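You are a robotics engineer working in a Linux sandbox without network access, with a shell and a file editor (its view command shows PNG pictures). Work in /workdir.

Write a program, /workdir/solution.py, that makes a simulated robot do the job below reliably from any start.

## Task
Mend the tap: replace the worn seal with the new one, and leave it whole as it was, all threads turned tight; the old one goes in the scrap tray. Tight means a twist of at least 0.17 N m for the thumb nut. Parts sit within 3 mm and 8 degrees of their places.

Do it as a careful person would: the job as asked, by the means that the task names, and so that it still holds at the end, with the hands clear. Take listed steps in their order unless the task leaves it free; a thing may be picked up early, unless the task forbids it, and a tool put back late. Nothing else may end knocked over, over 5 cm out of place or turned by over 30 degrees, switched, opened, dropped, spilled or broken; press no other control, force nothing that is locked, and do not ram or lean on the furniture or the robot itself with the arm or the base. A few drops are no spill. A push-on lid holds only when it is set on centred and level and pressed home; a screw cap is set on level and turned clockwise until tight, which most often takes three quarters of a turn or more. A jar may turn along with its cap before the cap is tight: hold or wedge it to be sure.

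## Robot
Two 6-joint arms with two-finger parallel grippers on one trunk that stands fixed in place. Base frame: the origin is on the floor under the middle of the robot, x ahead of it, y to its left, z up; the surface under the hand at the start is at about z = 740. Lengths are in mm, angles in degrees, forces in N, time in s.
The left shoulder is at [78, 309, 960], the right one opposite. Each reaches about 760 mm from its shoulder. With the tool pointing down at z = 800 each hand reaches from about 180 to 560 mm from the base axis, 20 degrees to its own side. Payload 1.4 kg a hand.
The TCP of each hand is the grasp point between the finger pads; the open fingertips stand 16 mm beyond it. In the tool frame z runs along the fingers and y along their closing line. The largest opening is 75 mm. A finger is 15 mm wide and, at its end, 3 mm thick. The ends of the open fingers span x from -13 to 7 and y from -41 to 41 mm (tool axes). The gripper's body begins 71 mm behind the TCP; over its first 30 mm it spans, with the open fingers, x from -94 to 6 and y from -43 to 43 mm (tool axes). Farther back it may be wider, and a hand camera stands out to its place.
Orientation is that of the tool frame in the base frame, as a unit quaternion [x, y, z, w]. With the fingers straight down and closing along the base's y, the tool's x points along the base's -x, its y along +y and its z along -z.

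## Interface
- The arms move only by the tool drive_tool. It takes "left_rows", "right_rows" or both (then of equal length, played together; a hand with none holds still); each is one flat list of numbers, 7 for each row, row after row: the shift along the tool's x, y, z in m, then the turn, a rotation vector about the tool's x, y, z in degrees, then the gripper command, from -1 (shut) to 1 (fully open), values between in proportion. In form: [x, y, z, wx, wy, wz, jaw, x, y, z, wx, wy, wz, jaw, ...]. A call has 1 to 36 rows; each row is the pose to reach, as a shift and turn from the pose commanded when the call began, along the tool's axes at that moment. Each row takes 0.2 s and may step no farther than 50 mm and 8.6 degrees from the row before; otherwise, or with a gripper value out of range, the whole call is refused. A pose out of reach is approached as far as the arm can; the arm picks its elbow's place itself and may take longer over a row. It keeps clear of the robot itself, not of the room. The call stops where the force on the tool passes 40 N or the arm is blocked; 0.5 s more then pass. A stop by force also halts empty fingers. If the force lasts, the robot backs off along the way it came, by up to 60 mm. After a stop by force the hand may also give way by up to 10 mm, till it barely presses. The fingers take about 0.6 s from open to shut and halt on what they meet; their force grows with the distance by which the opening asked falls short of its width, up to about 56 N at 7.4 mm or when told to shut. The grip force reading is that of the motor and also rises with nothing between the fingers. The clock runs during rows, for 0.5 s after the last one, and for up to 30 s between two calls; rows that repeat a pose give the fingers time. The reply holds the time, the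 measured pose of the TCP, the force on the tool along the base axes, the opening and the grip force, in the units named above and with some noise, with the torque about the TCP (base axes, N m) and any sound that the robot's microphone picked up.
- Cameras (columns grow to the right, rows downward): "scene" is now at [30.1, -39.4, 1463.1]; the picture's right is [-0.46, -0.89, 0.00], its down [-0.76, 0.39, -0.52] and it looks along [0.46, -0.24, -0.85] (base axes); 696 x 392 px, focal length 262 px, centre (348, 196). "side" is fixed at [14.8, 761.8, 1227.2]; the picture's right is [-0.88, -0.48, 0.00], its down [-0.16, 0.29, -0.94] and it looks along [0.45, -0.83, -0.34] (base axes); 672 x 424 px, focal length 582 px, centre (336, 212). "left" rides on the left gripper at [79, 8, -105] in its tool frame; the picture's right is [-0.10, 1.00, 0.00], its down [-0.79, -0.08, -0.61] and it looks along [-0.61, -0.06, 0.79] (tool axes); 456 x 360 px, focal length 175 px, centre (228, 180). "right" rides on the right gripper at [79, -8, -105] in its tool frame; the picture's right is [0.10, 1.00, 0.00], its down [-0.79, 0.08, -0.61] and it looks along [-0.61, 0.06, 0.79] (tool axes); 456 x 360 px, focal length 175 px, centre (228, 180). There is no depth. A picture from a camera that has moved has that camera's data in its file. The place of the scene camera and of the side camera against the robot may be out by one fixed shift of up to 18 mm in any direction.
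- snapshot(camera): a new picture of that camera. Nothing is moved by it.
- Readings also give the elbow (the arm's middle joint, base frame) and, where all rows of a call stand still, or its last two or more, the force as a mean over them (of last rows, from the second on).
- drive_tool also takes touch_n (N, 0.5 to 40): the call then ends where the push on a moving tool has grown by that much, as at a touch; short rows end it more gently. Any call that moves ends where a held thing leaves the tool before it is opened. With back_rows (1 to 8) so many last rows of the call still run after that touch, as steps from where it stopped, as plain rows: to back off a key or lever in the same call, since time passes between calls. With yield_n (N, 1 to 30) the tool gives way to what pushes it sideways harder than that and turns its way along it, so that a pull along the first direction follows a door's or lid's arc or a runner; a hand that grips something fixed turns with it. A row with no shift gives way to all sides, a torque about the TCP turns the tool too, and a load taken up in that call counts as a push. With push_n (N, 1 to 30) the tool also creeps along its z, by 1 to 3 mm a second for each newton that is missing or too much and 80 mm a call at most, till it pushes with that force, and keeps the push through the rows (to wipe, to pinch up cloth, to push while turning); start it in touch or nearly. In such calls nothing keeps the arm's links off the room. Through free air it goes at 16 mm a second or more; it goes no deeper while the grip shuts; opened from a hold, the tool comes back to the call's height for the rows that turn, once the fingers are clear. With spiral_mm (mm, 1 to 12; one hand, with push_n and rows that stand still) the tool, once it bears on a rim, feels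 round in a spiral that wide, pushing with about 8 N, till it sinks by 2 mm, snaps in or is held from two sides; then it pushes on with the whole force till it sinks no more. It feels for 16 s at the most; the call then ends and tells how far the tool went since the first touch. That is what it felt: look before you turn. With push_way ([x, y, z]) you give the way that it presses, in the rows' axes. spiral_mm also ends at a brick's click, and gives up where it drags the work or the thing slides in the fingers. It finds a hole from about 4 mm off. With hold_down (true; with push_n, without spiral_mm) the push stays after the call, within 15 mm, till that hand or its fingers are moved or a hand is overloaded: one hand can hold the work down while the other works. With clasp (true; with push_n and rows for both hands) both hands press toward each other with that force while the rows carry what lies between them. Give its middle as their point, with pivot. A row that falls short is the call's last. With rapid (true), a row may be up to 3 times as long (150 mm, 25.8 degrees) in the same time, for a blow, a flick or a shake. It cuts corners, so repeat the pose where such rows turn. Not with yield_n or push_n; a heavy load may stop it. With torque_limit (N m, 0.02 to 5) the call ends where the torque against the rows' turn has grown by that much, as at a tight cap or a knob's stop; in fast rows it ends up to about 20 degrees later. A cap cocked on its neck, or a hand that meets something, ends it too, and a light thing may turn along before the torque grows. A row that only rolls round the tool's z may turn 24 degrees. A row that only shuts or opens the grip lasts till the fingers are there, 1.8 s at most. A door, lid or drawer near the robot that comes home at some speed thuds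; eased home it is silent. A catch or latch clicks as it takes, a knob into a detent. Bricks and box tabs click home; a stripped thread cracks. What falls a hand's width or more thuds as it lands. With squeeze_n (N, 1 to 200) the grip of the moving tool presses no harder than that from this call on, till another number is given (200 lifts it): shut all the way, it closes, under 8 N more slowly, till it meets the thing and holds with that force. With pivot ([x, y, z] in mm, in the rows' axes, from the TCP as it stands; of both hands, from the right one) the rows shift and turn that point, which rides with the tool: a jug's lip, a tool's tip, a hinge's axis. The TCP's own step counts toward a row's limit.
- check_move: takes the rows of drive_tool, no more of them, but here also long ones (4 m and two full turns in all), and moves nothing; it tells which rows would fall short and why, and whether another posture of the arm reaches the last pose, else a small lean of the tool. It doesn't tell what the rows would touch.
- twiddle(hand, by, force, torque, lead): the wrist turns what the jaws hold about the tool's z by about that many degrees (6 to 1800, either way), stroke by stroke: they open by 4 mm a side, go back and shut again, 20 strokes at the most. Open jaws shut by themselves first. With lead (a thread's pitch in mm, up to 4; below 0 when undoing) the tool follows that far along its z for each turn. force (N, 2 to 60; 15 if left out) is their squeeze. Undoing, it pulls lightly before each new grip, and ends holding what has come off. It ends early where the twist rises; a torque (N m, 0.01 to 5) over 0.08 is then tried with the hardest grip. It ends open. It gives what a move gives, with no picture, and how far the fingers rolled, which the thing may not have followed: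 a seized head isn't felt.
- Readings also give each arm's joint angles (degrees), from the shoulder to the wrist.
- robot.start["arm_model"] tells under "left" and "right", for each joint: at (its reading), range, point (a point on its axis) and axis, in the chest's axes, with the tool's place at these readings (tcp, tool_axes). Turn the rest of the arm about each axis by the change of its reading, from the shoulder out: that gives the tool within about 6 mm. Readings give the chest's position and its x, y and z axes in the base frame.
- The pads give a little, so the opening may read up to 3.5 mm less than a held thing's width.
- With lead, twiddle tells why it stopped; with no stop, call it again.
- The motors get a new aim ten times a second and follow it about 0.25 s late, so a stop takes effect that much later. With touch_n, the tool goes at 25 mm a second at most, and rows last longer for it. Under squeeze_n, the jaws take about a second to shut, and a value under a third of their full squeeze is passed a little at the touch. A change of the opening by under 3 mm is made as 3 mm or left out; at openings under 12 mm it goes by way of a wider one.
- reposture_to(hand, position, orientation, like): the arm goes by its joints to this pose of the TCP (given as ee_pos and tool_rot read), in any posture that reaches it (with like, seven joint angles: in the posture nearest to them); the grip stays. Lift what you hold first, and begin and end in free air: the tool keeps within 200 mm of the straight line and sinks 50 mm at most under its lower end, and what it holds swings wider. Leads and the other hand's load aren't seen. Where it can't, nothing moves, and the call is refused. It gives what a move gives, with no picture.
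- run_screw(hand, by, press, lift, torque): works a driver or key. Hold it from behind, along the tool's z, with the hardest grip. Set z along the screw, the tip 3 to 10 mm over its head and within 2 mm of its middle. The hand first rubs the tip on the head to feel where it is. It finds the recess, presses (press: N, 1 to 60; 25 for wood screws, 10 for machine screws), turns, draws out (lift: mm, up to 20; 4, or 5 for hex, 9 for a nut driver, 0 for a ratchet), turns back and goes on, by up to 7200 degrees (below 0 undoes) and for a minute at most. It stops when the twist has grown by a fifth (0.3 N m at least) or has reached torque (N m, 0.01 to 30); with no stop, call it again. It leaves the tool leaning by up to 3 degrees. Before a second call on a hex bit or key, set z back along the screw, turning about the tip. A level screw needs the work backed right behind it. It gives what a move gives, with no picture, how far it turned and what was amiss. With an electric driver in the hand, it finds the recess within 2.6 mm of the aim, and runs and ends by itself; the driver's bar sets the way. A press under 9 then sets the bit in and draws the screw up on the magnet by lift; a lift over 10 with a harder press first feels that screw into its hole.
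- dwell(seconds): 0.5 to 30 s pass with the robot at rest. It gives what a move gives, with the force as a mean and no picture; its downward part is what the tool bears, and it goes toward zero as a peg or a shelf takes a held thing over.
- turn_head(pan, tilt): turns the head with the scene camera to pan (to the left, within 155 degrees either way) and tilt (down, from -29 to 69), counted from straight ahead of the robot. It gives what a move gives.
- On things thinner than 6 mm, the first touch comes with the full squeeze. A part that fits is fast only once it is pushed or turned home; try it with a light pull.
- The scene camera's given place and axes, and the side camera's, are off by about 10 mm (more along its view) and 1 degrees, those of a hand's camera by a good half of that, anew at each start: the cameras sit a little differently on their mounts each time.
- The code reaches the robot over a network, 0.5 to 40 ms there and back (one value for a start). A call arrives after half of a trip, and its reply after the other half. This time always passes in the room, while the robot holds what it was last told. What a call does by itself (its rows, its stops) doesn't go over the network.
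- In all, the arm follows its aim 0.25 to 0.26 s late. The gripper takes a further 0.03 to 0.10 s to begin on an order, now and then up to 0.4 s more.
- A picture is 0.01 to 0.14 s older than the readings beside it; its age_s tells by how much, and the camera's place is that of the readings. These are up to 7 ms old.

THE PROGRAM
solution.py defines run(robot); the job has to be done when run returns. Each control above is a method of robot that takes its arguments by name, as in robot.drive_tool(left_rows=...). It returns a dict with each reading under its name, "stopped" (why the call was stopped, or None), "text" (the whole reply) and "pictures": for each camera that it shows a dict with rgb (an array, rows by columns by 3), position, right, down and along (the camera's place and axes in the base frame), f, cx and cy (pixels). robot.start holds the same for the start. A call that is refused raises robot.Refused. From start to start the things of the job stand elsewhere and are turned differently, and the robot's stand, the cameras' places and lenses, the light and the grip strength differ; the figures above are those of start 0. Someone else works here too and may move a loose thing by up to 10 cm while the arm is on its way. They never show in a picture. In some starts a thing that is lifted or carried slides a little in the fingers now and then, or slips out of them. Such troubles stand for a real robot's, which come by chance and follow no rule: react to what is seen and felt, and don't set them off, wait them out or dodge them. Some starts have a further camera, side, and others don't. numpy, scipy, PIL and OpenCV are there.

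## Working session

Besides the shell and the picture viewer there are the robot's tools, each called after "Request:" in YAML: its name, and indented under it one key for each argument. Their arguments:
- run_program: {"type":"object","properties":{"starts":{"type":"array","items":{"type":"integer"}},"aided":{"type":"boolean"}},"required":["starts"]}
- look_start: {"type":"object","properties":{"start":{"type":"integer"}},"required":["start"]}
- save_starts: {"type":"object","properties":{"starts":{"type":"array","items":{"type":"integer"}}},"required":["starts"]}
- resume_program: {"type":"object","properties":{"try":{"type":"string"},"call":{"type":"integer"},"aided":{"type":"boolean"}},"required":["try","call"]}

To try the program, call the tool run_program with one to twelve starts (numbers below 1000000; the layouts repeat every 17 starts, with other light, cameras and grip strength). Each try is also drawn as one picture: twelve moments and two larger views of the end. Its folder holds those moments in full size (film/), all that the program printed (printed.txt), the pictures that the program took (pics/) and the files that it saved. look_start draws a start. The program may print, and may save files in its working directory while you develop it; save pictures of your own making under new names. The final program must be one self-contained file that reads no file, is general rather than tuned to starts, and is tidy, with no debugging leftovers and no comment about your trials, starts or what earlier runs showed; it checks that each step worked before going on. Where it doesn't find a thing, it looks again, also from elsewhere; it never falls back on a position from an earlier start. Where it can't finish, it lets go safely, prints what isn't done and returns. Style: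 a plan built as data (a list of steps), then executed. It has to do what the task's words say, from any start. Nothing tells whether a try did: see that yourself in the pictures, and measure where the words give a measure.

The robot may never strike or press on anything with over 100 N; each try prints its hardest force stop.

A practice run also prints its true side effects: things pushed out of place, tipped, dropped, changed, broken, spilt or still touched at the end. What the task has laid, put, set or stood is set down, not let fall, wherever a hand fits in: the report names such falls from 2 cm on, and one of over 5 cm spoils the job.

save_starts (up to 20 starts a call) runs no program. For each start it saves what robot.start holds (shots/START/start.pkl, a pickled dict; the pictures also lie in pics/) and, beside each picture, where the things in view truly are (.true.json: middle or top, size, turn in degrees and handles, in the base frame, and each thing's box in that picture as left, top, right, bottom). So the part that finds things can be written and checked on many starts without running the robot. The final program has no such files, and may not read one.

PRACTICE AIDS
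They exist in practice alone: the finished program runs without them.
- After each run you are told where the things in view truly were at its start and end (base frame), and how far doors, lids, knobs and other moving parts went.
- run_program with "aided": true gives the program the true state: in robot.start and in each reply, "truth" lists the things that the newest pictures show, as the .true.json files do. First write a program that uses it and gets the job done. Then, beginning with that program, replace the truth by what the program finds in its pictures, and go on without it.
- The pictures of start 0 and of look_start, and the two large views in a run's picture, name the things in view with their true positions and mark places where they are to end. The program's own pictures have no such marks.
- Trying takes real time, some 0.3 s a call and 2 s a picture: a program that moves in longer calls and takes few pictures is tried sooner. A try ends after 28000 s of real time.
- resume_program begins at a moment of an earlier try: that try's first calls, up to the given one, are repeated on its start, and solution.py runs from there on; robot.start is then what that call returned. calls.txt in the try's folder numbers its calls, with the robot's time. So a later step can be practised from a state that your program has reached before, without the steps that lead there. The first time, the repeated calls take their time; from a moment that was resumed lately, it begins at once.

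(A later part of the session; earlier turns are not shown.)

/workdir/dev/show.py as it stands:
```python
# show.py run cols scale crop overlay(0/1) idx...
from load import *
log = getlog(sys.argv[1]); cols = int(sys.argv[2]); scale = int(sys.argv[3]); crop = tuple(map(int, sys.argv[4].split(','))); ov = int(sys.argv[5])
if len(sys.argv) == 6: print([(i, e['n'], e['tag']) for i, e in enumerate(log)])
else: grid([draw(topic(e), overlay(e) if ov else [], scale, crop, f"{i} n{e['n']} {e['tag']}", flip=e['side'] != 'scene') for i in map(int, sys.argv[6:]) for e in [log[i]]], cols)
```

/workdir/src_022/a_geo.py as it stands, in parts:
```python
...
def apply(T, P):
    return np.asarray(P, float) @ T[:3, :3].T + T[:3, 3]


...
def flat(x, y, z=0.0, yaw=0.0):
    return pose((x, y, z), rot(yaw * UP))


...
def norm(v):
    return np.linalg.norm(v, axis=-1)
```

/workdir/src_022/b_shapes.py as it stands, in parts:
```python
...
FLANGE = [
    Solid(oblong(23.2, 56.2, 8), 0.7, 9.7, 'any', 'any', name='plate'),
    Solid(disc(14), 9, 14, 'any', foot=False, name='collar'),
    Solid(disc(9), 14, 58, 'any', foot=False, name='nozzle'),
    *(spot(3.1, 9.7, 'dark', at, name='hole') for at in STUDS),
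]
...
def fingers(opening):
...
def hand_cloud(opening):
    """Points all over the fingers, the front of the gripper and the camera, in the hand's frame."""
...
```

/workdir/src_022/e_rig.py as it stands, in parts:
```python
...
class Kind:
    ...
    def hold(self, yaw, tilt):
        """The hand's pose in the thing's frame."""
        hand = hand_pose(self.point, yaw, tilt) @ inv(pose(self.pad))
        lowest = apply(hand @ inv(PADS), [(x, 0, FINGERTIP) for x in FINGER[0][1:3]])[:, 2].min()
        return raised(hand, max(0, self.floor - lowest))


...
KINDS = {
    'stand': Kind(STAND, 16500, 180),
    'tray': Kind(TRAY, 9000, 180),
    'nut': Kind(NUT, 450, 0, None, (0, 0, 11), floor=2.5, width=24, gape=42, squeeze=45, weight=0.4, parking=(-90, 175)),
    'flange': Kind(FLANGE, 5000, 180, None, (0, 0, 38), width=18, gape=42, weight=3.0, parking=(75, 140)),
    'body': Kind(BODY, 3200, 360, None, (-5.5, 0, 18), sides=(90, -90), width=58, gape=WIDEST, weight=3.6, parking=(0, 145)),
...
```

```bash
cd /workdir && sed -n '/===== 6/,/===== 7/p' runs/022_start34/printed.txt | cut -c1-200 | head -150
```

```text
[258 512s] ===== 6 mount new seal real 1041
[258 512s] PLAN new seal ('right', 'yaw', 54, 'tilt', 20, 'goal', array([ 0.39,  0.07, 46.  ]), 6, 'hand yaw', 61)
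[259 514s]    move r [  -3. -264.   55.] miss [ 0.6 -0.   1.1 -0.  -0.1 -0. ] F [ 0.4  0.  -3.9] load 0.0
[260 519s]    move r [-116.  170.   40.] miss [-2.6  3.9  1.9  0.3  0.1  0.4] F [0.7 1.5 2.5] load 0.0
[261 519s] look#49 r jump [-3.4 -2.2 -5. ] [(0.93, 43), (0.78, 50)] stand [ 0.4 -0.1  0.2]
[261 519s]    new seal [-113.   171.8    0.2] [ 0. -0. -0.] moved [2.7 0.7 0.2] score 0.96 true-est [ 1.  -1.8 -0.2] yaw 171 tilt 0
[262 521s]    move r [-113.  171.   26.] miss [-0.5 -0.6 -2.2 -0.1  0.1 -0. ] F [1.2 1.8 3.4] load 0.0
[263 521s] look#50 r jump [ 1.1 -1.  -2. ] [(0.82, 45), (1.0, 50)] stand [ 0.4 -0.1  0.1]
[263 521s]    new seal [-113.3  171.     0.2] [ 0. -0.  0.] moved [-0.3 -0.8 -0. ] score 0.89 true-est [ 1.3 -1.  -0.2] yaw 171 tilt 0
[265 524s]    settle True 2 from [ 0.9 -0.7 -4.2] to [ 0.3 -0.5 -0.6  0.1  0.1  0.4]
[266 525s]    move r [-114.  170.   20.] miss [ 1.5 -1.   4.  -0.  -0.1 -0.6] F [-0.7 -2.   2.7] load 0.0
[267 525s] look#51 r jump [-0.2  0.  -0.6] [(0.88, 49), (1.0, 51)] stand [ 0.4 -0.2  0.1]
[267 525s]    new seal [-113.3  170.6    0.3] [0. 0. 0.] moved [-0.1 -0.3  0. ] score 0.88 true-est [ 1.3 -0.6 -0.3] yaw 171 tilt 0
[270 528s]    settle True 3 from [ 0.5 -1.9  3.3] to [ 0.6  0.7  1.2  0.2  0.2 -0.3]
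[272 531s]    settle True 2 from [1.5 1.9 5.1] to [-0.6 -1.1 -0.9  0.3  0.1 -0.1]
[274 533s]    grip 0 34.7 43.6 shift [0. 0. 0.]
[275 533s] look#52 r jump [ 0.2 -0.2 -0.2] [(0.67, 48), (1.0, 43)] stand [ 0.5 -0.2  0.1]
[275 533s]    new seal [-113.1  170.6    0.3] [ 0.1 -0.1 -0. ] moved [-0.1  0.3  0. ] score 0.75 true-est [ 1.2 -0.6 -0.3] yaw 171 tilt 0
[275 533s]    new seal [-113.1  170.6    0.3] [ 0.1 -0.1 -0. ] moved [-0.1  0.3  0. ] score 0.75 true-est [ 1.1 -0.6 -0.3] yaw 171 tilt 0
[275 533s]    new seal [-113.1  170.6    0.3] [-0.3  0.2 -0. ] moved [-0.1  0.2  0. ] score 0.83 true-est [ 1.1 -0.7 -0.3] yaw 171 tilt 0
[276 535s]    move r [-114.  169.   35.] miss [-1.1 -1.6 -4.7 -0.5  0.4 -0. ] F [ 0.6  0.7 -4.1] load 0
[277 536s]    move r [-114.  169.   39.] miss [-0.6 -0.8 -1.6 -0.1  0.1 -0. ] F [ 1.6  3.1 -3.3] load 0
[278 536s] look#53 r jump [ 0.2 -0.4 -0.1] [(0.77, 53), (1.0, 56)] stand [ 0.5 -0.3  0.1]
[278 536s]    new seal [-113.6  169.3   22.5] [-0.  -0.1  0. ] moved [ 0. -0. -0.] score 0.81 true-est [ 1.6 -0.3 -0.5] yaw 171 tilt 0
[279 539s]    move r [-115.  168.  127.] miss [ 0.5  0.6 -1.5 -0.1  0.   0.1] F [ 0.3  0.2 -3.3] load 0
[280 543s]    move r [-0. -2. 77.] miss [-0.2 -3.7 -5.  -0.1  0.3 -0. ] F [1.1 0.8 1.7] load 0
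[281 543s] look#54 r jump [ 3.9 -2.8  2.7] [(1.0, 92), (0.89, 366)] stand [ 0.1 -0.3  0.1]
[281 543s]    new seal [ 4.2 -6.8 60.1] [-0.1 -0.1  5.9] moved [-0.  -0.  -0.1] score 0.93 true-est [-0.1 -0.2 -0.1] yaw 177 tilt 1
[284 546s]    settle True 3 from [ 2.9 -7.2  7.5] to [-0.1 -0.1  2.4 -1.  -0.1  1.4]
[285 546s] look#55 r jump [-0.5  0.3 -0.3] [(1.0, 91), (0.89, 384)] stand [-0.1 -0.3  0.1]
[285 546s]    new seal [ 0.7  0.7 54.7] [-0.8 -0.5  7.6] moved [ 0.  0. -0.] score 0.88 true-est [0.3 0.2 0.4] yaw 178 tilt 1
[286 548s]    settle True 1 from [-0.4  0.3  2.1] to [-0.1  0.1  2.1 -1.1 -0.3  1.9]
[287 549s]    DIP 12.2 [-1.9 -1.1 -7.1 -0.4  0.8  0. ] F [-0.3  0.3  4. ]
[288 549s] look#56 r jump [ 0.  -0.   0.3] [(1.0, 87), (0.91, 394)] stand [-0.2 -0.2  0.1]
[288 549s]    new seal [-1.  -0.7 47.8] [-1.2  0.1  8.1] moved [ 0. -0. -0.] score 0.95 true-est [-0.   0.5  0.2] yaw 179 tilt 2
[289 550s]    move r [-1. -2. 63.] miss [-0.7 -0.4  0.3 -0.3 -0.4  0.7] F [ 9.8  5.1 -0.2] load 0
[290 552s]    move r [-1. -2. 59.] miss [-0.4 -0.2  4.2 -0.2 -0.3  0.5] F [-2.  -0.9  4.4] load 0.0
[291 554s]    move r [-1. -2. 59.] miss [-0.7 -0.4  3.5 -0.2 -0.2  0.5] F [-5.1 -2.2  7.9] load -3.0
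[292 555s]    move r [-1. -2. 59.] miss [-0.9 -0.7  2.9 -0.3 -0.1  0.4] F [-4.7 -3.3 10.3] load -6.0
[293 556s]    move r [-1. -2. 59.] miss [-0.6 -0.4  1.6 -0.3  0.   0.2] F [-8.1 -4.4 13.8] load -9.0
[294 557s]    move r [-1. -2. 59.] miss [-0.9 -0.7  1.  -0.4  0.1  0.2] F [-5.8 -2.5 17.2] load -12.0
[295 558s]    move r [-1. -2. 59.] miss [-1.  -1.   0.4 -0.5  0.2  0.1] F [-4.7 -1.7 20.7] load -15.0
[296 560s]    move r [-1. -2. 59.] miss [-1.1 -1.2 -0.2 -0.7  0.4  0. ] F [-4.4 -1.9 24. ] load -18.0
[297 561s]    move r [-1. -2. 59.] miss [-1.5 -1.8 -1.1 -0.8  0.6 -0.1] F [-2.4  0.3 19.7] load -21.0
[298 562s]    move r [-1. -2. 59.] miss [-3.5 -3.3 -4.  -1.1  1.  -0.2] F [-1.2  0.5 23.8] load -24.0
[299 564s]    move r [-1. -2. 59.] miss [-4.7 -3.9 -6.9 -1.4  1.3 -0.1] F [-0.8  0.2 26.7] load -27.0
[300 566s]    move r [-1. -2. 59.] miss [-6.  -4.8 -9.6 -1.8  1.9 -0.1] F [-2.7  0.1 28.6] load -30.0
   STOPPED 301 stopped in row 3 (right hand): the arm was blocked (hand on something outside); the commanded pose is now the measured one
   TEXT 301 stops so far: 1
   TEXT 301 stopped in row 3 (right hand): the arm was blocked (hand on something outside); the commanded pose is now the measured one
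mount new seal: the right hand was stopped: stopped in row 3 (right hand): the arm was blocked (hand on something outside); the commanded pose is now the measured one
   TEXT 302 stops so far: 1
[302 572s]    move r [ -1.  -3. 133.] miss [ -5.3  -3.  -11.   -1.    1.8   0. ] F [-0.2 -0.6 -3.7] load 0
   TEXT 303 stops so far: 1
[303 573s]    move r [ -1.  -3. 133.] miss [-2.9 -1.6 -4.5 -0.5  0.9  0. ] F [ 0.3 -0.7 -3.9] load 2
   TEXT 304 stops so far: 1
[304 575s]    move r [ -1.  -3. 137.] miss [-5.  -2.8 -8.8 -0.8  1.4  0. ] F [-0.2 -0.6 -3.8] load 0
[305 575s] look#57 r jump [-1.1  0.5  0.7] [(1.0, 99), (0.89, 393)] stand [-0.1 -0.2  0.1]
[305 575s]    new seal [ -7.   -4.2 114. ] [-1.4  2.1  6. ] moved [0.1 0.  0.1] score 0.63 true-est [0.8 0.1 0. ] yaw 178 tilt 3
[305 575s]    new seal [ -6.7  -3.7 114.2] [ 2.3 -0.3  5.9] moved [0.4 0.6 0.2] score 0.92 true-est [ 0.7 -0.1 -0.2] yaw 178 tilt 3
   TEXT 306 stops so far: 1
[306 579s]    move r [ -91. -121.   35.] miss [ 1.2 -1.2  1.4 -0.5 -0.2 -0.2] F [-1.5  0.7  2.7] load 0
[307 579s] look#58 r jump [1.5 1.2 1.2] [(0.99, 88), (0.96, 213)] stand [-0.1 -0.1  0.1]
[307 579s]    new seal [ -87.2 -120.    22.7] [ -0.   -0.5 -32.8] moved [0.1 0.  0.1] score 0.94 true-est [1.2 1.  0.3] yaw 139 tilt 0
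   TEXT 308 stops so far: 1
[308 581s]    move r [ -91. -121.   19.] miss [ 1.4  0.4  0.1  0.2 -0.1 -0.2] F [0.5 1.5 2.8] load 0
   TEXT 309 stops so far: 1
[309 582s]    move r [ -91. -121.   12.] miss [ 2.   0.6  2.7  0.2 -0.2 -0.2] F [0.6 2.2 4.5] load 0.0
   TEXT 310 stops so far: 1
   TEXT 311 stops so far: 1
[311 584s]    grip 52 51.5 0.1 shift [0.  0.1 0. ]
   TEXT 312 stops so far: 1
[312 585s]    move r [ -89. -120.   30.] miss [ 0.9  0.4  0.   0.  -0.   0. ] F [ 0.4  0.6 -3.4] load 0.0
[313 585s] look#59 r jump [ 0.5 -0.3 -0.6] [(0.99, 86), (0.98, 164)] stand [-0.2 -0.   0.2]
[313 585s]    new seal [ -88.5 -120.1   -0.1] [  0.   -0.  -32.8] moved [-0.5 -0.7 -0.1] score 0.92 true-est [1.5 1.1 0.1] yaw 139 tilt 0
[313 585s] RECOVERED the right hand was stopped: stopped in row 3 (right hand): the arm was blocked (hand on something outside); the commanded pose is now the measured one
[313 585s] PLAN new seal ('right', 'yaw', 21, 'tilt', 20, 'goal', array([-0.15, -0.01, 46.  ]), -8, 'hand yaw', 46)
   TEXT 314 stops so far: 1
[314 587s]    move r [ -88. -120.   39.] miss [ 0.5  0.2 -0.9 -0.1  0.2 -0. ] F [-0.1 -0.8 -3.8] load 0.0
   TEXT 315 stops so far: 1
[315 588s]    move r [ -89. -120.   39.] miss [ 1.  -0.1  1.5  0.1 -0.3 -0.1] F [ 6.9  1.4 -2.4] load 0.0
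[316 588s] look#60 r jump [-0.1  0.6  0.3] [(0.95, 100), (0.99, 221)] stand [-0.2  0.1  0.2]
[316 588s]    new seal [ -88.4 -120.1   -0.3] [  0.   -0.  -32.8] moved [ 0.  -0.  -0.1] score 0.89 true-est [1.4 1.1 0.3] yaw 139 tilt 0
   TEXT 317 stops so far: 1
[317 590s]    move r [ -89. -120.   25.] miss [-0.9 -0.2  0.4  0.1  0.  -0. ] F [ 0.6 -1.2  3.2] load 0.0
[318 590s] look#61 r jump [-0.4 -0.3 -0.3] [(1.0, 84), (0.94, 184)] stand [-0.2  0.1  0.2]
[318 590s]    new seal [ -88.4 -120.1   -0.3] [  0.   -0.  -32.8] moved [ 0. -0.  0.] score 0.94 true-est [1.4 1.1 0.3] yaw 139 tilt 0
   TEXT 319 stops so far: 1
[319 591s]    move r [ -89. -120.   19.] miss [ 0.6  0.1 -0.1  0.2 -0.2 -0.1] F [ 0.7 -0.2  3.6] load 0.0
[320 591s] look#62 r jump [-0.2  0.  -0.5] [(1.0, 79), (0.96, 162)] stand [-0.3  0.1  0.2]
[320 591s]    new seal [ -88.4 -120.2   -0.3] [  0.   -0.  -32.8] moved [ 0.  -0.1 -0. ] score 0.98 true-est [1.4 1.2 0.3] yaw 139 tilt 0
   TEXT 321 stops so far: 1
[321 592s]    settle True 1 from [-1.7 -0.7 -0.6] to [-0.5 -0.2 -0.3  0.   0.2 -0. ]
   TEXT 322 stops so far: 1
   TEXT 323 stops so far: 1
   TEXT 324 stops so far: 1
[324 596s]    settle False 3 from [1.6 0.6 3.7] to [ 1.1  0.4 -0.6  0.1 -0.1 -0. ]
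   TEXT 325 stops so far: 1
   TEXT 326 stops so far: 1
[326 598s]    grip 0 34.6 44.4 shift [0.2 0.1 0.1]
[327 598s] look#63 r jump [-0.4 -0.1 -0.5] [(0.99, 74), (0.91, 168)] stand [-0.3  0.2  0.2]
[327 598s]    new seal [ -88.2 -120.    -0.2] [  0.4  -0.5 -32.8] moved [0.6 0.3 0. ] score 0.98 true-est [1.3 1.  0.2] yaw 139 tilt 0
   TEXT 328 stops so far: 1
[328 600s]    move r [ -88. -120.   34.] miss [-0.2 -0.1 -0.3  0.1 -0.1 -0. ] F [-2.4 -0.3 -5.6] load 0
   TEXT 329 stops so far: 1
[329 601s]    move r [ -88. -120.   38.] miss [ 0.1  0.  -0.6  0.  -0.1 -0. ] F [-1.2 -1.2 -4.4] load 0
[330 601s] look#64 r jump [0.6 0.5 0.6] [(0.86, 95), (0.96, 232)] stand [-0.4  0.3  0.2]
[330 601s]    new seal [ -87.5 -119.4   23.7] [  0.6  -0.7 -32.8] moved [0. 0. 0.] score 1.0 true-est [0.5 0.4 0.3] yaw 139 tilt 0
   TEXT 331 stops so far: 1
[331 604s]    move r [ -88. -120.  128.] miss [ 0.1  0.   0.6 -0.   0.  -0. ] F [-1.8 -0.7 -4.5] load 0
   TEXT 332 stops so far: 1
[332 607s]    move r [-0.  0. 77.] miss [-0.7  1.8 -2.4  0.3  0.2  0.4] F [ 1.  -0.3  3.1] load 0
[333 607s] look#65 r jump [-1.8 -0.3 -3.1] [(0.99, 86), (0.94, 362)] stand [-0.1  0.3  0.2]
[333 607s]    new seal [-3.   1.8 57. ] [-0.1  0.4 -7.3] moved [ 0. -0. -0.] score 0.96 true-est [-0.1 -0.8 -0. ] yaw 164 tilt 1
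   TEXT 334 stops so far: 1
   TEXT 335 stops so far: 1
[335 609s]    settle True 2 from [-4.1  0.8  4.5] to [ 0.3  0.2  0.3 -0.8  0.   0.6]
[336 609s] look#66 r jump [-0.2 -0.1 -0.2] [(1.0, 82), (0.9, 359)] stand [0.  0.4 0.2]
[336 609s]    new seal [ 1.1  1.1 52.6] [-0.6 -0.4 -7.2] moved [-0.  0. -0.] score 0.92 true-est [-0.1 -0.2  0.4] yaw 165 tilt 1
   TEXT 337 stops so far: 1
[337 611s]    DIP 10.1 [-1.  -0.6 -4.3 -0.3  0.4  0. ] F [-3.1 -1.8  4.8]
[338 611s] look#67 r jump [0.1 0.  0.1] [(0.99, 83), (0.93, 362)] stand [0.1 0.5 0.2]
[338 611s]    new seal [ 0.2  0.4 48.4] [-1.  -0.  -7.1] moved [ 0. -0. -0.] score 0.97 true-est [-0.2 -0.5 -0.4] yaw 165 tilt 1
   TEXT 339 stops so far: 1
[339 612s]    move r [ 0.  0. 63.] miss [-0.1  0.5  1.  -0.2  0.1 -0. ] F [ 9.2  5.6 -0.8] load 0
   TEXT 340 stops so far: 1
[340 614s]    move r [ 0.  0. 59.] miss [-0.1  0.4  4.7  0.1  0.3 -0.1] F [-0.2  0.2  5.7] load 0.0
   TEXT 341 stops so far: 1
[341 616s]    move r [ 0.  0. 59.] miss [-0.1 -0.1  4.   0.   0.4 -0.2] F [0.  1.3 8.9] load -3.0
   TEXT 342 stops so far: 1
[342 617s]    move r [ 0.  0. 59.] miss [-0.5 -0.1  2.8 -0.1  0.4 -0.2] F [-3.1 -0.1 11.6] load -6.0
   TEXT 343 stops so far: 1
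[343 618s]    move r [ 0.  0. 59.] miss [-0.2 -0.4  1.3 -0.2  0.4 -0.2] F [-5.2 -1.3 14. ] load -9.0
   TEXT 344 stops so far: 1
[344 620s]    move r [ 0.  0. 59.] miss [-0.6 -0.6  0.5 -0.1  0.4 -0.2] F [ 3.8  2.4 12.1] load -12.0
   TEXT 345 stops so far: 1
[345 621s]    move r [ 0.  0. 59.] miss [-0.8 -0.9 -0.1 -0.3  0.4 -0.2] F [-0.4  1.5 15.2] load -15.0
   TEXT 346 stops so far: 1
[346 622s]    move r [ 0.  0. 59.] miss [-1.2 -1.2 -0.5 -0.3  0.5 -0.2] F [-0.5  1.3 17.6] load -18.0
   TEXT 347 stops so far: 1
[347 623s]    move r [ 0.  0. 59.] miss [-1.8 -1.4 -1.6 -0.5  0.7 -0.2] F [-0.5  1.1 21.1] load -21.0
   TEXT 348 stops so far: 1
[348 624s]    move r [ 0.  0. 59.] miss [-3.7 -2.7 -3.5 -0.8  1.2 -0.2] F [-2.7  0.  24. ] load -24.0
   TEXT 349 stops so far: 1
[349 626s]    move r [ 0.  0. 59.] miss [-5.7 -4.1 -8.8 -1.3  1.9 -0.1] F [-2.9  0.8 26.4] load -27.0
   STOPPED 350 stopped in row 4 (right hand): the arm was blocked; the commanded pose is now the measured one
   TEXT 350 stops so far: 2
   TEXT 350 stopped in row 4 (right hand): the arm was blocked; the commanded pose is now the measured one
mount new seal: the right hand was stopped: stopped in row 4 (right hand): the arm was blocked; the commanded pose is now the measured one
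   TEXT 351 stops so far: 2
```

```bash
cd /workdir && grep -v "stops so far" runs/022_start50/printed.txt | sed -n '1,/===== 2/p' | cut -c1-170 | head -130
```

```text
[0 0s] ===== 0 survey None real 0
[4 4s] overview [403.92  93.15 763.3 ] [-0.24  2.08  0.87]
[4 4s] SEARCH stand [-1.8  2.1  0.1] 0.9 true-est [ 1.8 -2.1 -0.1] yaw 0 tilt 0
[4 4s] SEARCH tray [  -0.3 -265.2    0.1] 0.6 true-est [ 0.3  0.2 -0.1] yaw 0 tilt 0
[4 4s] SEARCH new seal [ 29.8 197.6  -0. ] 0.9 true-est [ 1.2 -2.6  0. ] yaw 147 tilt 0
[5 8s]    move r [-100. -190.  100.] miss [-0.9 -0.6 -1.1  0.1  0.2 -0.1] F [-4.  -4.3 -0.4] load 0.0
[6 8s] mount [-0.71 -4.14 -2.53  0.18  0.1   0.08] 0.96
[7 8s] look#2 r jump [-26.6 -19.1  10.4] [(0.88, 83), (0.94, 243)] stand [-3.1  2.5 -0.3]
[8 12s]    move r [ -75. -160.   50.] miss [ 1.4  1.3  0.6  0.  -0.3 -0.1] F [-3.9 -4.8  1.2] load 0.0
[9 12s] mount [-0.71 -4.14 -2.53  0.18  0.1   0.08] 0.89
[10 12s] look#4 r jump [ 1.5 -1.8 -3.8] [(0.51, 70), (0.97, 241)] stand [-3.6  3.  -0.5]
[11 17s]    move r [-134. -478.  214.] miss [-1.4  1.9 -1.6  0.   0.6  0.4] F [-5.   3.4 -4. ] load 0.0
[12 19s]    move l [-100.  190.  100.] miss [-0.6 -0.4  0.  -0.   0.2  0.1] F [1.4 1.6 2.2] load 0.0
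[13 19s] mount [ 3.09  0.76 -2.74  0.04 -0.04 -0.01] 0.93
[14 19s] look#6 l jump [-20.7   1.5   0.1] [(0.91, 91), (0.9, 230)] stand [-3.7  2.6 -0.4]
[15 22s]    move l [-75. 160.  50.] miss [-0.2 -0.8 -0.1 -0.1 -0.3  0. ] F [-5.3  1.6  1.5] load 0.0
[16 22s] mount [ 3.09  0.76 -2.74  0.04 -0.04 -0.01] 0.87
[17 22s] look#8 l jump [ 2.2 -0.3  0.2] [(0.78, 72), (0.86, 225)] stand [-3.4  2.4 -0.2]
[17 22s] ===== 1 unscrew left nut real 32
[18 26s]    move l [-73. 159. 170.] miss [-1.   1.5  0.9  0.2  0.1  0.2] F [-0.5  0.8 -3. ] load 0.0
[19 29s]    move l [ -3.  48. 134.] miss [-0.9 -0.6 -1.7  0.2  0.5 -0.1] F [ 0.9 -0.2  3.2] load 0.0
[20 29s] look#9 l jump [-2.2 -0.8 -0.6] [(0.83, 64), (0.9, 222)] stand [-3.2  2.3 -0.3]
[20 29s]    left nut [-3.  48.4 93.1] [-0.  -0.  -0.3] moved [-0.   0.1  0.1] score 0.56 true-est [ 3.  -2.4 -0.1] yaw 0 tilt 0
[22 32s]    settle True 2 from [-3.3 -1.3  3.5] to [ 1.   0.4  0.3  0.   0.4 -0.3]
[23 34s]    move l [ -3.  48. 106.] miss [ 0.7  0.6  0.8 -0.2 -0.4 -0.1] F [0.6 1.8 3.4] load 0.0
[24 34s] look#10 l jump [ 0.9  0.2 -0.8] [(1.0, 46), (0.89, 231)] stand [-3.1  2.2 -0.2]
[24 34s]    left nut [-2.9 48.3 93. ] [-0.  -0.  -0.2] moved [-0.   0.1 -0.2] score 0.64 true-est [ 2.9 -2.3  0. ] yaw 0 tilt 0
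[25 35s]    settle True 1 from [1.5 0.9 0.2] to [ 0.3  0.1  0.2 -0.2  0.  -1.4]
[26 38s]    back [-0.4 -1.2  0.9 -0.1 -0.3 -0.1] 33.5 0.3 Tz 0.06 z 93.0 yaw -75
[27 38s] look#11 l jump [2.5 4.2 0.2] [(0.94, 84), (0.8, 251)] stand [-2.9  2.3 -0.2]
[27 38s]    left nut [-2.8 48.2 93. ] [ 0.  -0.  -0.2] moved [-0.1 -0.   0.1] score 0.31 true-est [ 2.8 -2.2 -0. ] yaw 0 tilt 0
[29 40s]    settle True 2 from [1.9 3.  1.2] to [ 1.   0.8  0.8  0.  -0.3  1. ]
[30 43s]    stroke [-1.7  1.1 -0.2 -1.   1.   0.5] 23.0 54.2 Tz -0.11 z 93.0 yaw 15
[31 46s]    back [ 1.5 -1.1  1.5 -0.3 -0.4 -0.1] 34.2 0.1 Tz 0.08 z 93.2 yaw -75
[32 49s]    stroke [ 0.1  1.5  0.1 -0.8  0.4  0.7] 23.0 53.7 Tz -0.11 z 93.2 yaw 15
[33 52s]    back [-2.3  2.2  0.3  0.4  0.5  0.3] 34.2 0.0 Tz 0.08 z 93.5 yaw -75
[36 55s]    settle False 3 from [-2.3  2.2  0.3] to [ 1.6 -1.4  0.5 -0.5 -0.3 -0.4]
[37 58s]    stroke [-0.1  1.7  0.1 -0.5  0.5  0.8] 23.0 54.0 Tz -0.11 z 93.5 yaw 15
[38 61s]    back [-3.7  3.5 -0.5  1.1  0.9  0.1] 34.2 0.1 Tz 0.09 z 93.7 yaw -75
[41 64s]    settle False 3 from [-3.7  3.5 -0.5] to [-2.4  2.4 -0.1  0.8  0.7  0.1]
[42 67s]    stroke [-3.8  0.4 -0.9 -1.3  1.2 -0.1] 23.4 53.4 Tz -0.13 z 93.7 yaw 15
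[43 70s]    back [ 20.7 -15.6   7.6  -5.   -4.    0.1] 34.2 0.0 Tz 0.2 z 94.0 yaw -75
[46 74s]    settle False 3 from [ 20.7 -15.6   7.6] to [ 21.2 -13.    7.8  -3.8  -4.7  -2.3]
[47 76s]    stroke [16.7  0.3  4.   1.  -4.1  0.5] 0.0 40.4 Tz -0.07 z 94.0 yaw 15
unscrew left nut: the left nut is not where it was
[48 78s]    move l [ 14.  49. 160.] miss [-4.1  5.4 -8.8  2.6  1.2  0.1] F [-0.9  0.9 -3.8] load 0.0
[49 82s]    move l [-125.  284.  212.] miss [-0.4  0.8 -1.1  0.4  0.5 -1. ] F [ 0.2 -1.4 -4.3] load 0.0
[50 83s]    move r [-131. -476.  212.] miss [ 1.3 -2.4  1.9 -0.1 -0.4 -0.4] F [-1.6  1.5  0.1] load 0.0
[52 84s] overview [403.89  93.15 763.28] [-0.23  2.09  0.87]
[52 84s] SEARCH left nut False 0.0 
[53 87s]    move l [-60. 110. 170.] miss [-1.   1.6 -0.7  0.1 -0.1  0.4] F [-6.4  3.  -2.1] load 0.0
[54 87s] look#13 l jump [ 3.6 -1.6  1.5] [(0.98, 113), (0.88, 271)] stand [-0.3 -0.7  0. ]
[54 87s] SEARCH left nut False 0.0 
[54 87s]    left nut [-0.3 45.2 94. ] [ 0. -0.  0.] moved [-0.  -0.1  1. ] score 0.67 true-est [0.3 0.8 0. ] yaw 75 tilt 0
[54 87s]    left nut [   2.3 -278.     4.1] [0.  0.  2.6] moved [  2.6 -12.9   0.1] score 0.32 true-est [ -2.3 232.   88.9] yaw 1 tilt 0
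[55 90s]    move l [-70. 190. 170.] miss [-0.2 -0.3 -0.7  0.6  0.2  0.2] F [ 6.3 -1.1  2.7] load 0.0
[56 90s] look#14 l jump [-1.1 -5.4  0.7] [(0.98, 109), (0.89, 307)] stand [-0.3 -2.2 -0. ]
[56 90s] SEARCH left nut False 0.0 
[56 90s]    left nut [-0.3 43.8 94.9] [ 0.  0. -0.] moved [ 0.  -0.   1.9] score 0.69 true-est [ 0.3  2.2 -0.9] yaw 75 tilt 0
[56 90s]    left nut [  -0.3 -265.2    4. ] [ 0.  -0.   2.6] moved [ 0. -0.  0.] score 0.0 true-est [  0.3 219.2  89. ] yaw 1 tilt 0
[57 92s]    move l [-70. 270. 170.] miss [ 1.5 -0.2  1.7  0.1 -0.5 -0.5] F [-5.7 -3.3 -1.9] load 0.0
[58 92s] look#15 l jump [-0.9 -0.4  0.2] [(0.99, 100), (0.92, 309)] stand [-0.3 -2.6 -0. ]
[58 92s] SEARCH left nut False 0.0 
[58 92s]    left nut [-0.2 43.3 95. ] [ 0. -0. -0.] moved [ 0. -0.  2.] score 0.82 true-est [ 0.2  2.7 -1. ] yaw 75 tilt 0
[58 92s] RECOVERED the left nut is not where it was
[59 97s]    move l [ -0.  43. 136.] miss [-0.6  2.3 -3.8  0.2  0.2  0.2] F [0.9 0.3 2.1] load 0.0
[60 97s] look#16 l jump [ 2.6  1.3 -2.3] [(0.96, 54), (0.93, 221)] stand [-0.2 -2.6  0.1]
[60 97s]    left nut [-0.3 43.5 94.6] [-0.  -0.   0.1] moved [-0.   0.1 -0.4] score 0.92 true-est [ 0.3  2.5 -0.6] yaw 75 tilt 0
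[61 98s]    settle True 1 from [2.  3.6 0.3] to [ 0.5 -0.2  0.2  0.5  0.5  0.2]
[62 100s]    move l [ -0.  43. 107.] miss [-0.5 -1.8  1.  -0.2  0.2  0. ] F [-0.2  0.7  2.5] load 0.0
[63 100s] look#17 l jump [ 0.   0.6 -0.5] [(0.98, 46), (0.9, 239)] stand [-0.2 -2.6  0.1]
[63 100s]    left nut [-0.3 43.4 94.5] [-0.  -0.   0.1] moved [-0.   0.  -0.1] score 0.96 true-est [ 0.3  2.6 -0.5] yaw 75 tilt 0
[64 102s]    back [ 0.8 -1.7  2.4 -0.4 -0.2 -0.1] 34.6 0.0 Tz 0.08 z 94.5 yaw -75
[65 102s] look#18 l jump [-0.3  0.8 -0.4] [(0.94, 82), (0.9, 249)] stand [-0.6 -2.2  0. ]
[65 102s]    left nut [-0.8 43.8 94.8] [ 0. -0.  0.] moved [-0.1 -0.1  0.3] score 0.88 true-est [ 0.8  2.2 -0.8] yaw 75 tilt 0
[67 105s]    settle True 2 from [ 0.9 -1.3  1.7] to [ 0.8  0.3  0.8 -0.   0.2  0.9]
[68 108s]    stroke [-0.3  0.1 -0.9 -0.4  0.3  0.1] 23.8 53.9 Tz -0.13 z 94.8 yaw 15
[69 110s]    back [-0.1 -1.1 -0.7 -0.2  0.  -0. ] 33.8 0.1 Tz 0.05 z 95.1 yaw -75
[70 113s]    stroke [ 1.   0.2 -1.9 -0.3  0.   0.2] 23.8 54.5 Tz -0.09 z 95.1 yaw 15
[71 116s]    back [-0.2  0.5  1.4  0.2  0.2 -0.1] 33.8 0.1 Tz 0.04 z 95.3 yaw -75
[72 119s]    stroke [-0.4  0.1 -0.3 -0.4  0.1  0.1] 23.8 53.5 Tz -0.12 z 95.3 yaw 15
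[73 122s]    back [-0.8  0.3 -0.1 -0.1 -0.2 -0.1] 33.8 0.0 Tz 0.08 z 95.6 yaw -75
[74 125s]    stroke [-0.5  0.1 -1.9 -0.5  0.4  0.2] 23.8 53.6 Tz -0.1 z 95.6 yaw 15
[75 128s]    back [ 1.7 -0.4  0.5 -0.  -0.1  0. ] 33.8 0.2 Tz 0.08 z 95.8 yaw -75
[76 131s]    stroke [ 0.9  0.2 -1.2 -0.4 -0.   0.4] 23.8 53.9 Tz -0.11 z 95.8 yaw 15
[77 134s]    back [-1.2  0.7 -0.3  0.1  0.3 -0.2] 33.8 0.0 Tz 0.05 z 96.1 yaw -75
[78 137s]    stroke [-0.8 -0.2 -2.  -0.5  0.1  0.4] 23.8 54.2 Tz -0.12 z 96.1 yaw 15
[79 140s]    back [-0.2 -0.2 -0.7 -0.2 -0.2  0.1] 33.8 0.0 Tz 0.05 z 96.3 yaw -75
[80 143s]    stroke [ 0.3  0.1 -2.  -0.4  0.2  0.4] 23.8 53.7 Tz -0.09 z 96.3 yaw 15
[81 146s]    back [ 0.6 -0.2  0.4  0.1  0.   0.1] 33.8 0.0 Tz 0.07 z 96.6 yaw -75
[82 146s] look#19 l jump [ 0.   1.  -0.5] [(0.98, 85), (0.82, 252)] stand [-0.8 -2.1  0. ]
[82 146s]    left nut [-0.8 43.8 97. ] [0. 0. 0.] moved [ 0.1 -0.   0.5] score 0.96 true-est [ 0.8  2.2 -1. ] yaw -14 tilt 0
[83 149s]    stroke [ 1.2  0.6 -1.2 -0.2  0.   0.2] 23.8 53.8 Tz -0.09 z 97.0 yaw 15
[84 152s]    back [-0.2  0.3 -0.6 -0.  -0.1 -0.2] 33.8 0.1 Tz 0.06 z 97.3 yaw -75
[85 155s]    stroke [ 0.8  0.3 -2.2 -0.2  0.3  0.6] 23.8 54.3 Tz -0.12 z 97.3 yaw 15
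[86 158s]    back [0.7 0.4 0.5 0.1 0.1 0.2] 33.8 0.0 Tz 0.1 z 97.5 yaw -75
[87 160s]    stroke [ 1.1  0.6 -0.7 -0.2 -0.2  0.2] 23.8 53.8 Tz -0.1 z 97.5 yaw 15
[88 164s]    back [-0.5 -0.7  0.4 -0.  -0.   0.2] 33.8 0.1 Tz 0.1 z 97.8 yaw -75
[89 166s]    stroke [ 1.6  0.9 -1.5 -0.3 -0.1  0. ] 23.8 54.3 Tz -0.1 z 97.8 yaw 15
[90 170s]    back [ 0.3  1.  -0.1  0.   0.2 -0.1] 33.8 0.0 Tz 0.07 z 98.0 yaw -75
[91 172s]    stroke [ 0.7  0.5 -1.8 -0.2  0.1  0.2] 23.8 53.8 Tz -0.06 z 98.0 yaw 15
[92 175s]    back [-0.2 -0.9  0.5 -0.  -0.2 -0.1] 33.8 0.1 Tz 0.08 z 98.3 yaw -75
[93 178s]    stroke [ 2.   0.8 -1.2  0.  -0.1  0.2] 23.8 54.3 Tz -0.11 z 98.3 yaw 15
[94 181s]    back [-0.1  0.   0.   0.1 -0.1  0.2] 33.8 0.1 Tz 0.1 z 98.5 yaw -75
[95 184s]    stroke [ 1.1  0.5 -1.9 -0.2  0.   0.1] 23.8 53.8 Tz -0.13 z 98.5 yaw 15
[96 187s]    back [ 0.3  0.1 -0.4  0.   0.4 -0. ] 33.8 0.0 Tz 0.05 z 98.8 yaw -75
[97 187s] look#20 l jump [-0.5  0.3 -1.2] [(1.0, 83), (0.84, 255)] stand [-0.8 -2.   0. ]
[97 187s]    left nut [-0.8 44.  99. ] [0. 0. 0.] moved [ 0.  -0.   0.2] score 0.98 true-est [ 0.8  2.  -1. ] yaw 257 tilt 0
[98 188s]    settle True 1 from [-0.2  0.3 -1.7] to [ 0.6  0.   0.3  0.1  0.4 -0.1]
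[99 191s]    stroke [ 1.4  0.5 -1.8 -0.1 -0.4  0.1] 23.8 54.1 Tz -0.12 z 99.0 yaw 15
[100 193s]    move l [  1.  44. 124.] miss [ -0.3   0.8 -12.4   0.    0.2   0.3] F [ -3.6   1.9 -14. ] load 0.4
[101 194s]    move l [  1.  44. 124.] miss [  0.1   0.5 -11.6   0.    0.    0.4] F [  0.6   0.2 -13.9] load 2.5
[102 196s]    move l [  1.  44. 124.] miss [  0.5   0.4 -10.9   0.1  -0.1   0.4] F [  1.5   1.7 -17.6] load 5.0
[103 197s]    move l [  1.  44. 109.] miss [ 0.2 -0.2  1.2 -0.   0.   0. ] F [ 2.1 -0.6  6.2] load 0.0
[104 200s]    back [-0.1  0.   0.2 -0.3 -0.  -0.1] 33.8 0.0 Tz 0.03 z 99.2 yaw -75
[105 203s]    stroke [ 1.2  0.4 -1.3 -0.1 -0.3  0.1] 23.8 53.8 Tz -0.11 z 99.2 yaw 15
[106 204s]    move l [  0.  44. 125.] miss [ -0.4   0.8 -12.4   0.1   0.1   0.5] F [ -1.2   1.6 -12.9] load 0.4
[107 206s]    move l [  0.  44. 125.] miss [  0.4   0.3 -11.9  -0.   -0.1   0.5] F [  0.3   1.2 -14.9] load 2.5
[108 207s]    move l [  0.  44. 125.] miss [  0.5   0.5 -11.2   0.1  -0.1   0.5] F [ -1.7   1.5 -19.2] load 5.0
[109 209s]    move l [  0.  44. 110.] miss [-0.1 -0.3  1.  -0.   0.1 -0.1] F [ 1.3 -0.6  6.7] load 0.0
[110 212s]    back [-0.1  0.3 -0.3  0.1 -0.1 -0.1] 33.8 0.1 Tz 0.07 z 99.2 yaw -75
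[111 215s]    stroke [ 0.8  0.3 -1.7 -0.  -0.2  0.5] 23.8 53.9 Tz -0.1 z 99.2 yaw 15
[112 216s]    move l [ -0.  44. 124.] miss [ -0.5   0.8 -12.8   0.1   0.1   0.8] F [ -4.7   3.9 -15.1] load 0.4
[113 218s]    move l [ -0.  44. 124.] miss [  0.3   0.5 -11.8  -0.1  -0.    0.7] F [ -3.2   2.9 -16.6] load 2.5
[114 219s]    move l [ -0.  44. 124.] miss [  0.4   0.6 -10.9   0.   -0.1   0.7] F [  0.    1.7 -17.2] load 5.0
[115 220s]    move l [ -0.  44. 109.] miss [-0.2 -0.   0.8  0.   0.1  0.1] F [0.8 0.2 6.4] load 0.0
[116 224s]    back [-0.5  0.3  0.   0.1  0.   0.1] 33.8 0.1 Tz 0.07 z 99.2 yaw -75
[117 227s]    stroke [ 0.7  0.7 -1.3 -0.2  0.2  0.3] 23.8 53.8 Tz -0.09 z 99.2 yaw 15
[118 228s]    move l [ -0.  45. 125.] miss [ -0.3   0.8 -12.6   0.    0.1   0.5] F [ -5.7   5.  -14.3] load 0.4
[119 230s]    move l [ -0.  45. 125.] miss [  0.2   0.4 -11.9   0.   -0.    0.6] F [ -2.4   3.2 -13.7] load 2.5
```

```bash
cd /workdir/dev && cat load.py && python3 show.py 22_50 2 2 0,0,456,360 1 2 9 10 11
```

```text
import glob, pickle, sys, os
exec(''.join(open(f).read() for f in sorted(glob.glob('/workdir/src/[a-z]_*.py'))))
from PIL import Image
np.set_printoptions(suppress=True, linewidth=200, precision=2)
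def getlog(n):
    n, _, k = str(n).partition('_')
    return pickle.load(open(glob.glob(f'/workdir/runs/{int(n):03d}_' + (f'start{k}' if k else '*') + '/log.pkl')[0], 'rb'))
def topic(e):
    p = Picture(dict(rgb=e['rgb'], f=e['focal'], cx=e['centre'][0] + .5, cy=e['centre'][1] + .5, position=e['read'][:3, 3], right=e['read'][:3, 0], down=e['read'][:3, 1], along=e['read'][:3, 2]))
    return p
def draw(pic, es, scale=3, crop=None, label='', flip=True, gain=1.0):
    im = cv2.resize(np.clip(pic.rgb * gain, 0, 255).astype(np.uint8), None, fx=scale, fy=scale, interpolation=cv2.INTER_CUBIC)
    for e, col in zip(es, [(255, 0, 255), (0, 255, 255), (255, 255, 0), (255, 128, 0), (0, 0, 255)] * 3):
        for u in e['uv']:
            x, y = np.rint((u + .5) * scale - .5).astype(int); k = 2 if scale > 2 else 1; im[max(y, 0):y + k, max(x, 0):x + k] = col
    if crop: im = im[crop[1] * scale:crop[3] * scale, crop[0] * scale:crop[2] * scale]
    im = np.ascontiguousarray(im[::-1, ::-1] if flip else im)
    cv2.putText(im, label, (4, 14), cv2.FONT_HERSHEY_SIMPLEX, 0.5, (255, 255, 0), 1)
    return im
def grid(ims, cols, out='/workdir/pics/m.png'):
    ims = list(ims)
    while len(ims) % cols: ims.append(np.zeros_like(ims[0]))
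    Image.fromarray(np.vstack([np.hstack(ims[i:i + cols]) for i in range(0, len(ims), cols)])).save(out)
def solids_of(k): return KINDS['nut' if 'nut' in k else k].solids
def overlay(e):
    pic = topic(e); v = e['view']
    G = [(BOARD, v)] + [(solids_of(k), v @ T) for k, T in e['parts'].items() if T is not None] + [(fingers(o), v @ T) for T, o in e['hands'].values()]
    return [outline(pic, g[0], g[1], [h for h in G if h is not g]) for g in G]
```

View /workdir/pics/m.png

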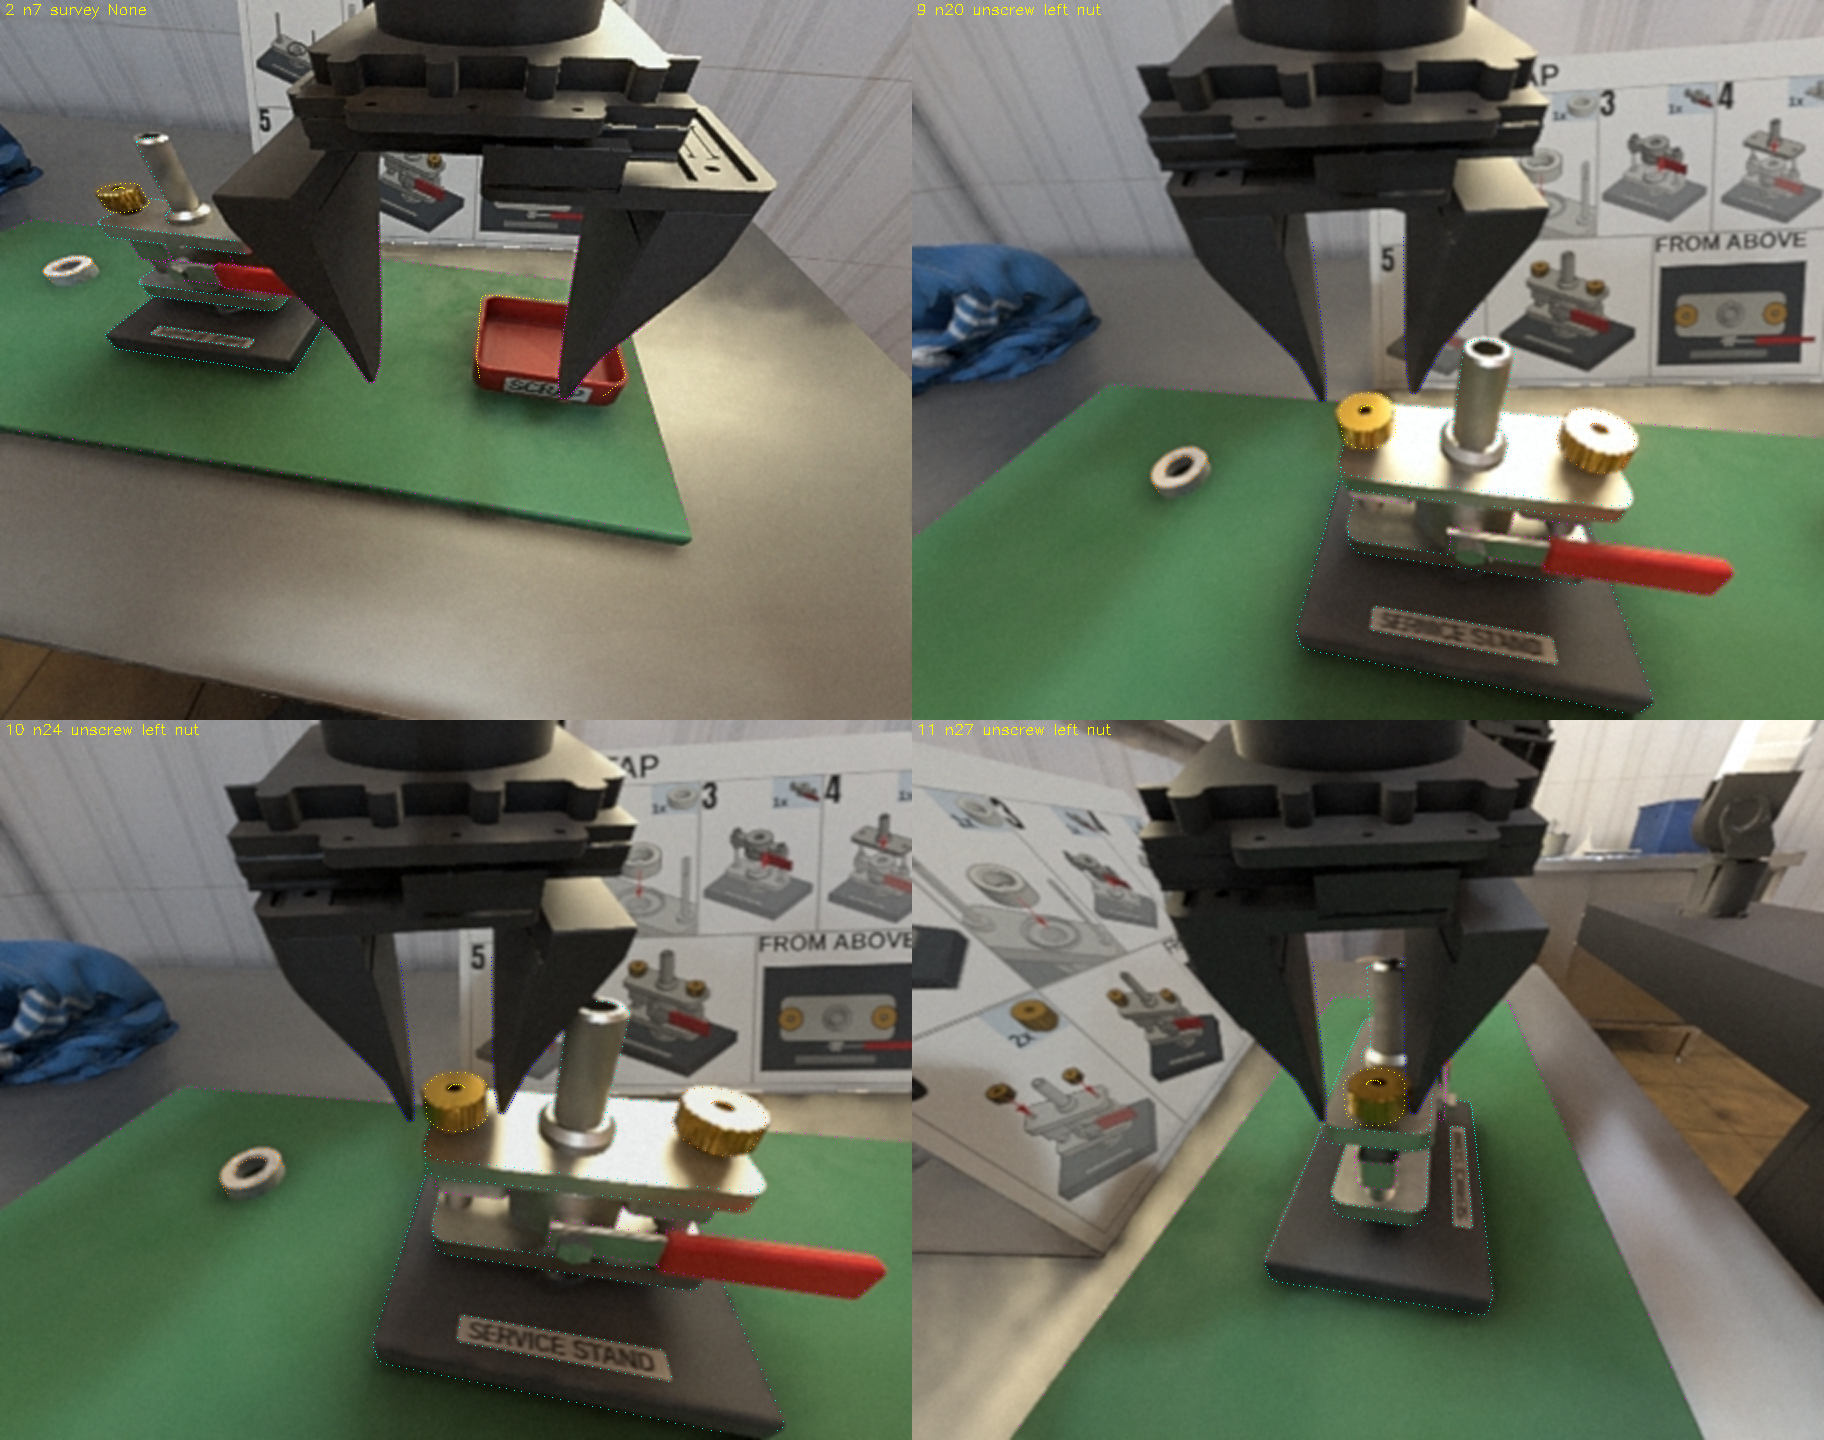

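```bash
cd /workdir/dev && cat replay.py; cat > t12.py <<'EOF'
from load import *
noz = FLANGE[2]; 
for tilt in (20, 30, 40):
    print('tilt', tilt)
    for op in (34, 23):
        row = []
        for yaw in range(-105, 46, 15):
            hand = flat(0, 46, 93, yaw) @ KINDS['nut'].hold(0, tilt)
            P = np.vstack([apply(hand, s.points) for s in fingers(op)[:-1]] + [apply(hand, hand_cloud(op))])
            P = P - (0, 0, 84)
            d = np.hypot(np.maximum(norm(P[:, :2]) - 9, -5), np.maximum(P[:, 2] - 58, 0)) * np.where((norm(P[:, :2]) < 9) & (P[:, 2] < 58), -1, 1)
            row.append(f'{yaw}:{d.min():.1f}')
        print('  ', op, ' '.join(row))
EOF
python3 t12.py
```

```text
from load import *
import time
run = sys.argv[1]; log = getlog(run); a, b = int(sys.argv[2]), int(sys.argv[3])
st = pickle.load(open(f"/workdir/shots/{int(run.split('_')[1]) % 17}/start.pkl", 'rb'))
class R:
    def __init__(s, start): s.start = start
m = Mender(R(st)); first = True
for i, e in list(enumerate(log))[a:b]:
    if e['side'] == 'scene' or e['tag'] == 'cal': continue
    arm = getattr(m, e['side']); pic = topic(e); m.snapshot = lambda c: pic
    if first: m.believe(e['state'].copy()); m.spread = np.diag(np.square([0.5] * 12 + [0.3] * 7)); first = False
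    arm.travel = np.abs(arm.q - e['q']); arm.q = e['q'].copy(); arm.mount, arm.opening = e['mount'], e['opening']
    arm.mount_read = inv(pic.read) @ arm.forward(arm.q)[0]
    o = m.left if arm is m.right else m.right
    for k, T in e['parts'].items():
        if k != 'stand': m.parts[k].place, m.parts[k].holder = T, None
    t0 = time.time(); pre = arm.pose; m.look(arm)
    old = inv(e['view']) @ arm.mount
    print(i, e['tag'], e['side'][0], 'jump', gap(arm.pose, pre)[:3].round(1), 'vs old', gap(arm.pose, old).round(1), [(round(float(f.score), 2), f.count) for f in pic.fits], m.state[16:].round(1), f'{time.time() - t0:.1f}s')
tilt 20
   34 -105:18.2 -90:24.0 -75:18.2 -60:13.3 -45:6.6 -30:4.1 -15:6.7 0:6.6 15:3.6 30:-2.1 45:2.3
   23 -105:17.7 -90:21.5 -75:17.7 -60:13.2 -45:8.8 -30:8.9 -15:11.4 0:11.5 15:8.5 30:3.0 45:3.0
tilt 30
   34 -105:24.7 -90:29.8 -75:24.7 -60:19.8 -45:13.3 -30:8.6 -15:8.4 0:7.3 15:4.0 30:-1.4 45:-5.0
   23 -105:24.3 -90:27.8 -75:24.3 -60:19.9 -45:15.2 -30:12.8 -15:13.3 0:12.5 15:8.9 30:2.4 45:-4.5
tilt 40
   34 -105:27.6 -90:32.5 -75:27.6 -60:22.9 -45:18.0 -30:13.7 -15:10.4 0:8.8 15:4.7 30:-2.7 45:-5.0
   23 -105:27.3 -90:30.6 -75:27.3 -60:23.7 -45:20.5 -30:17.3 -15:15.3 0:13.7 15:9.4 30:2.6 45:-5.0
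```

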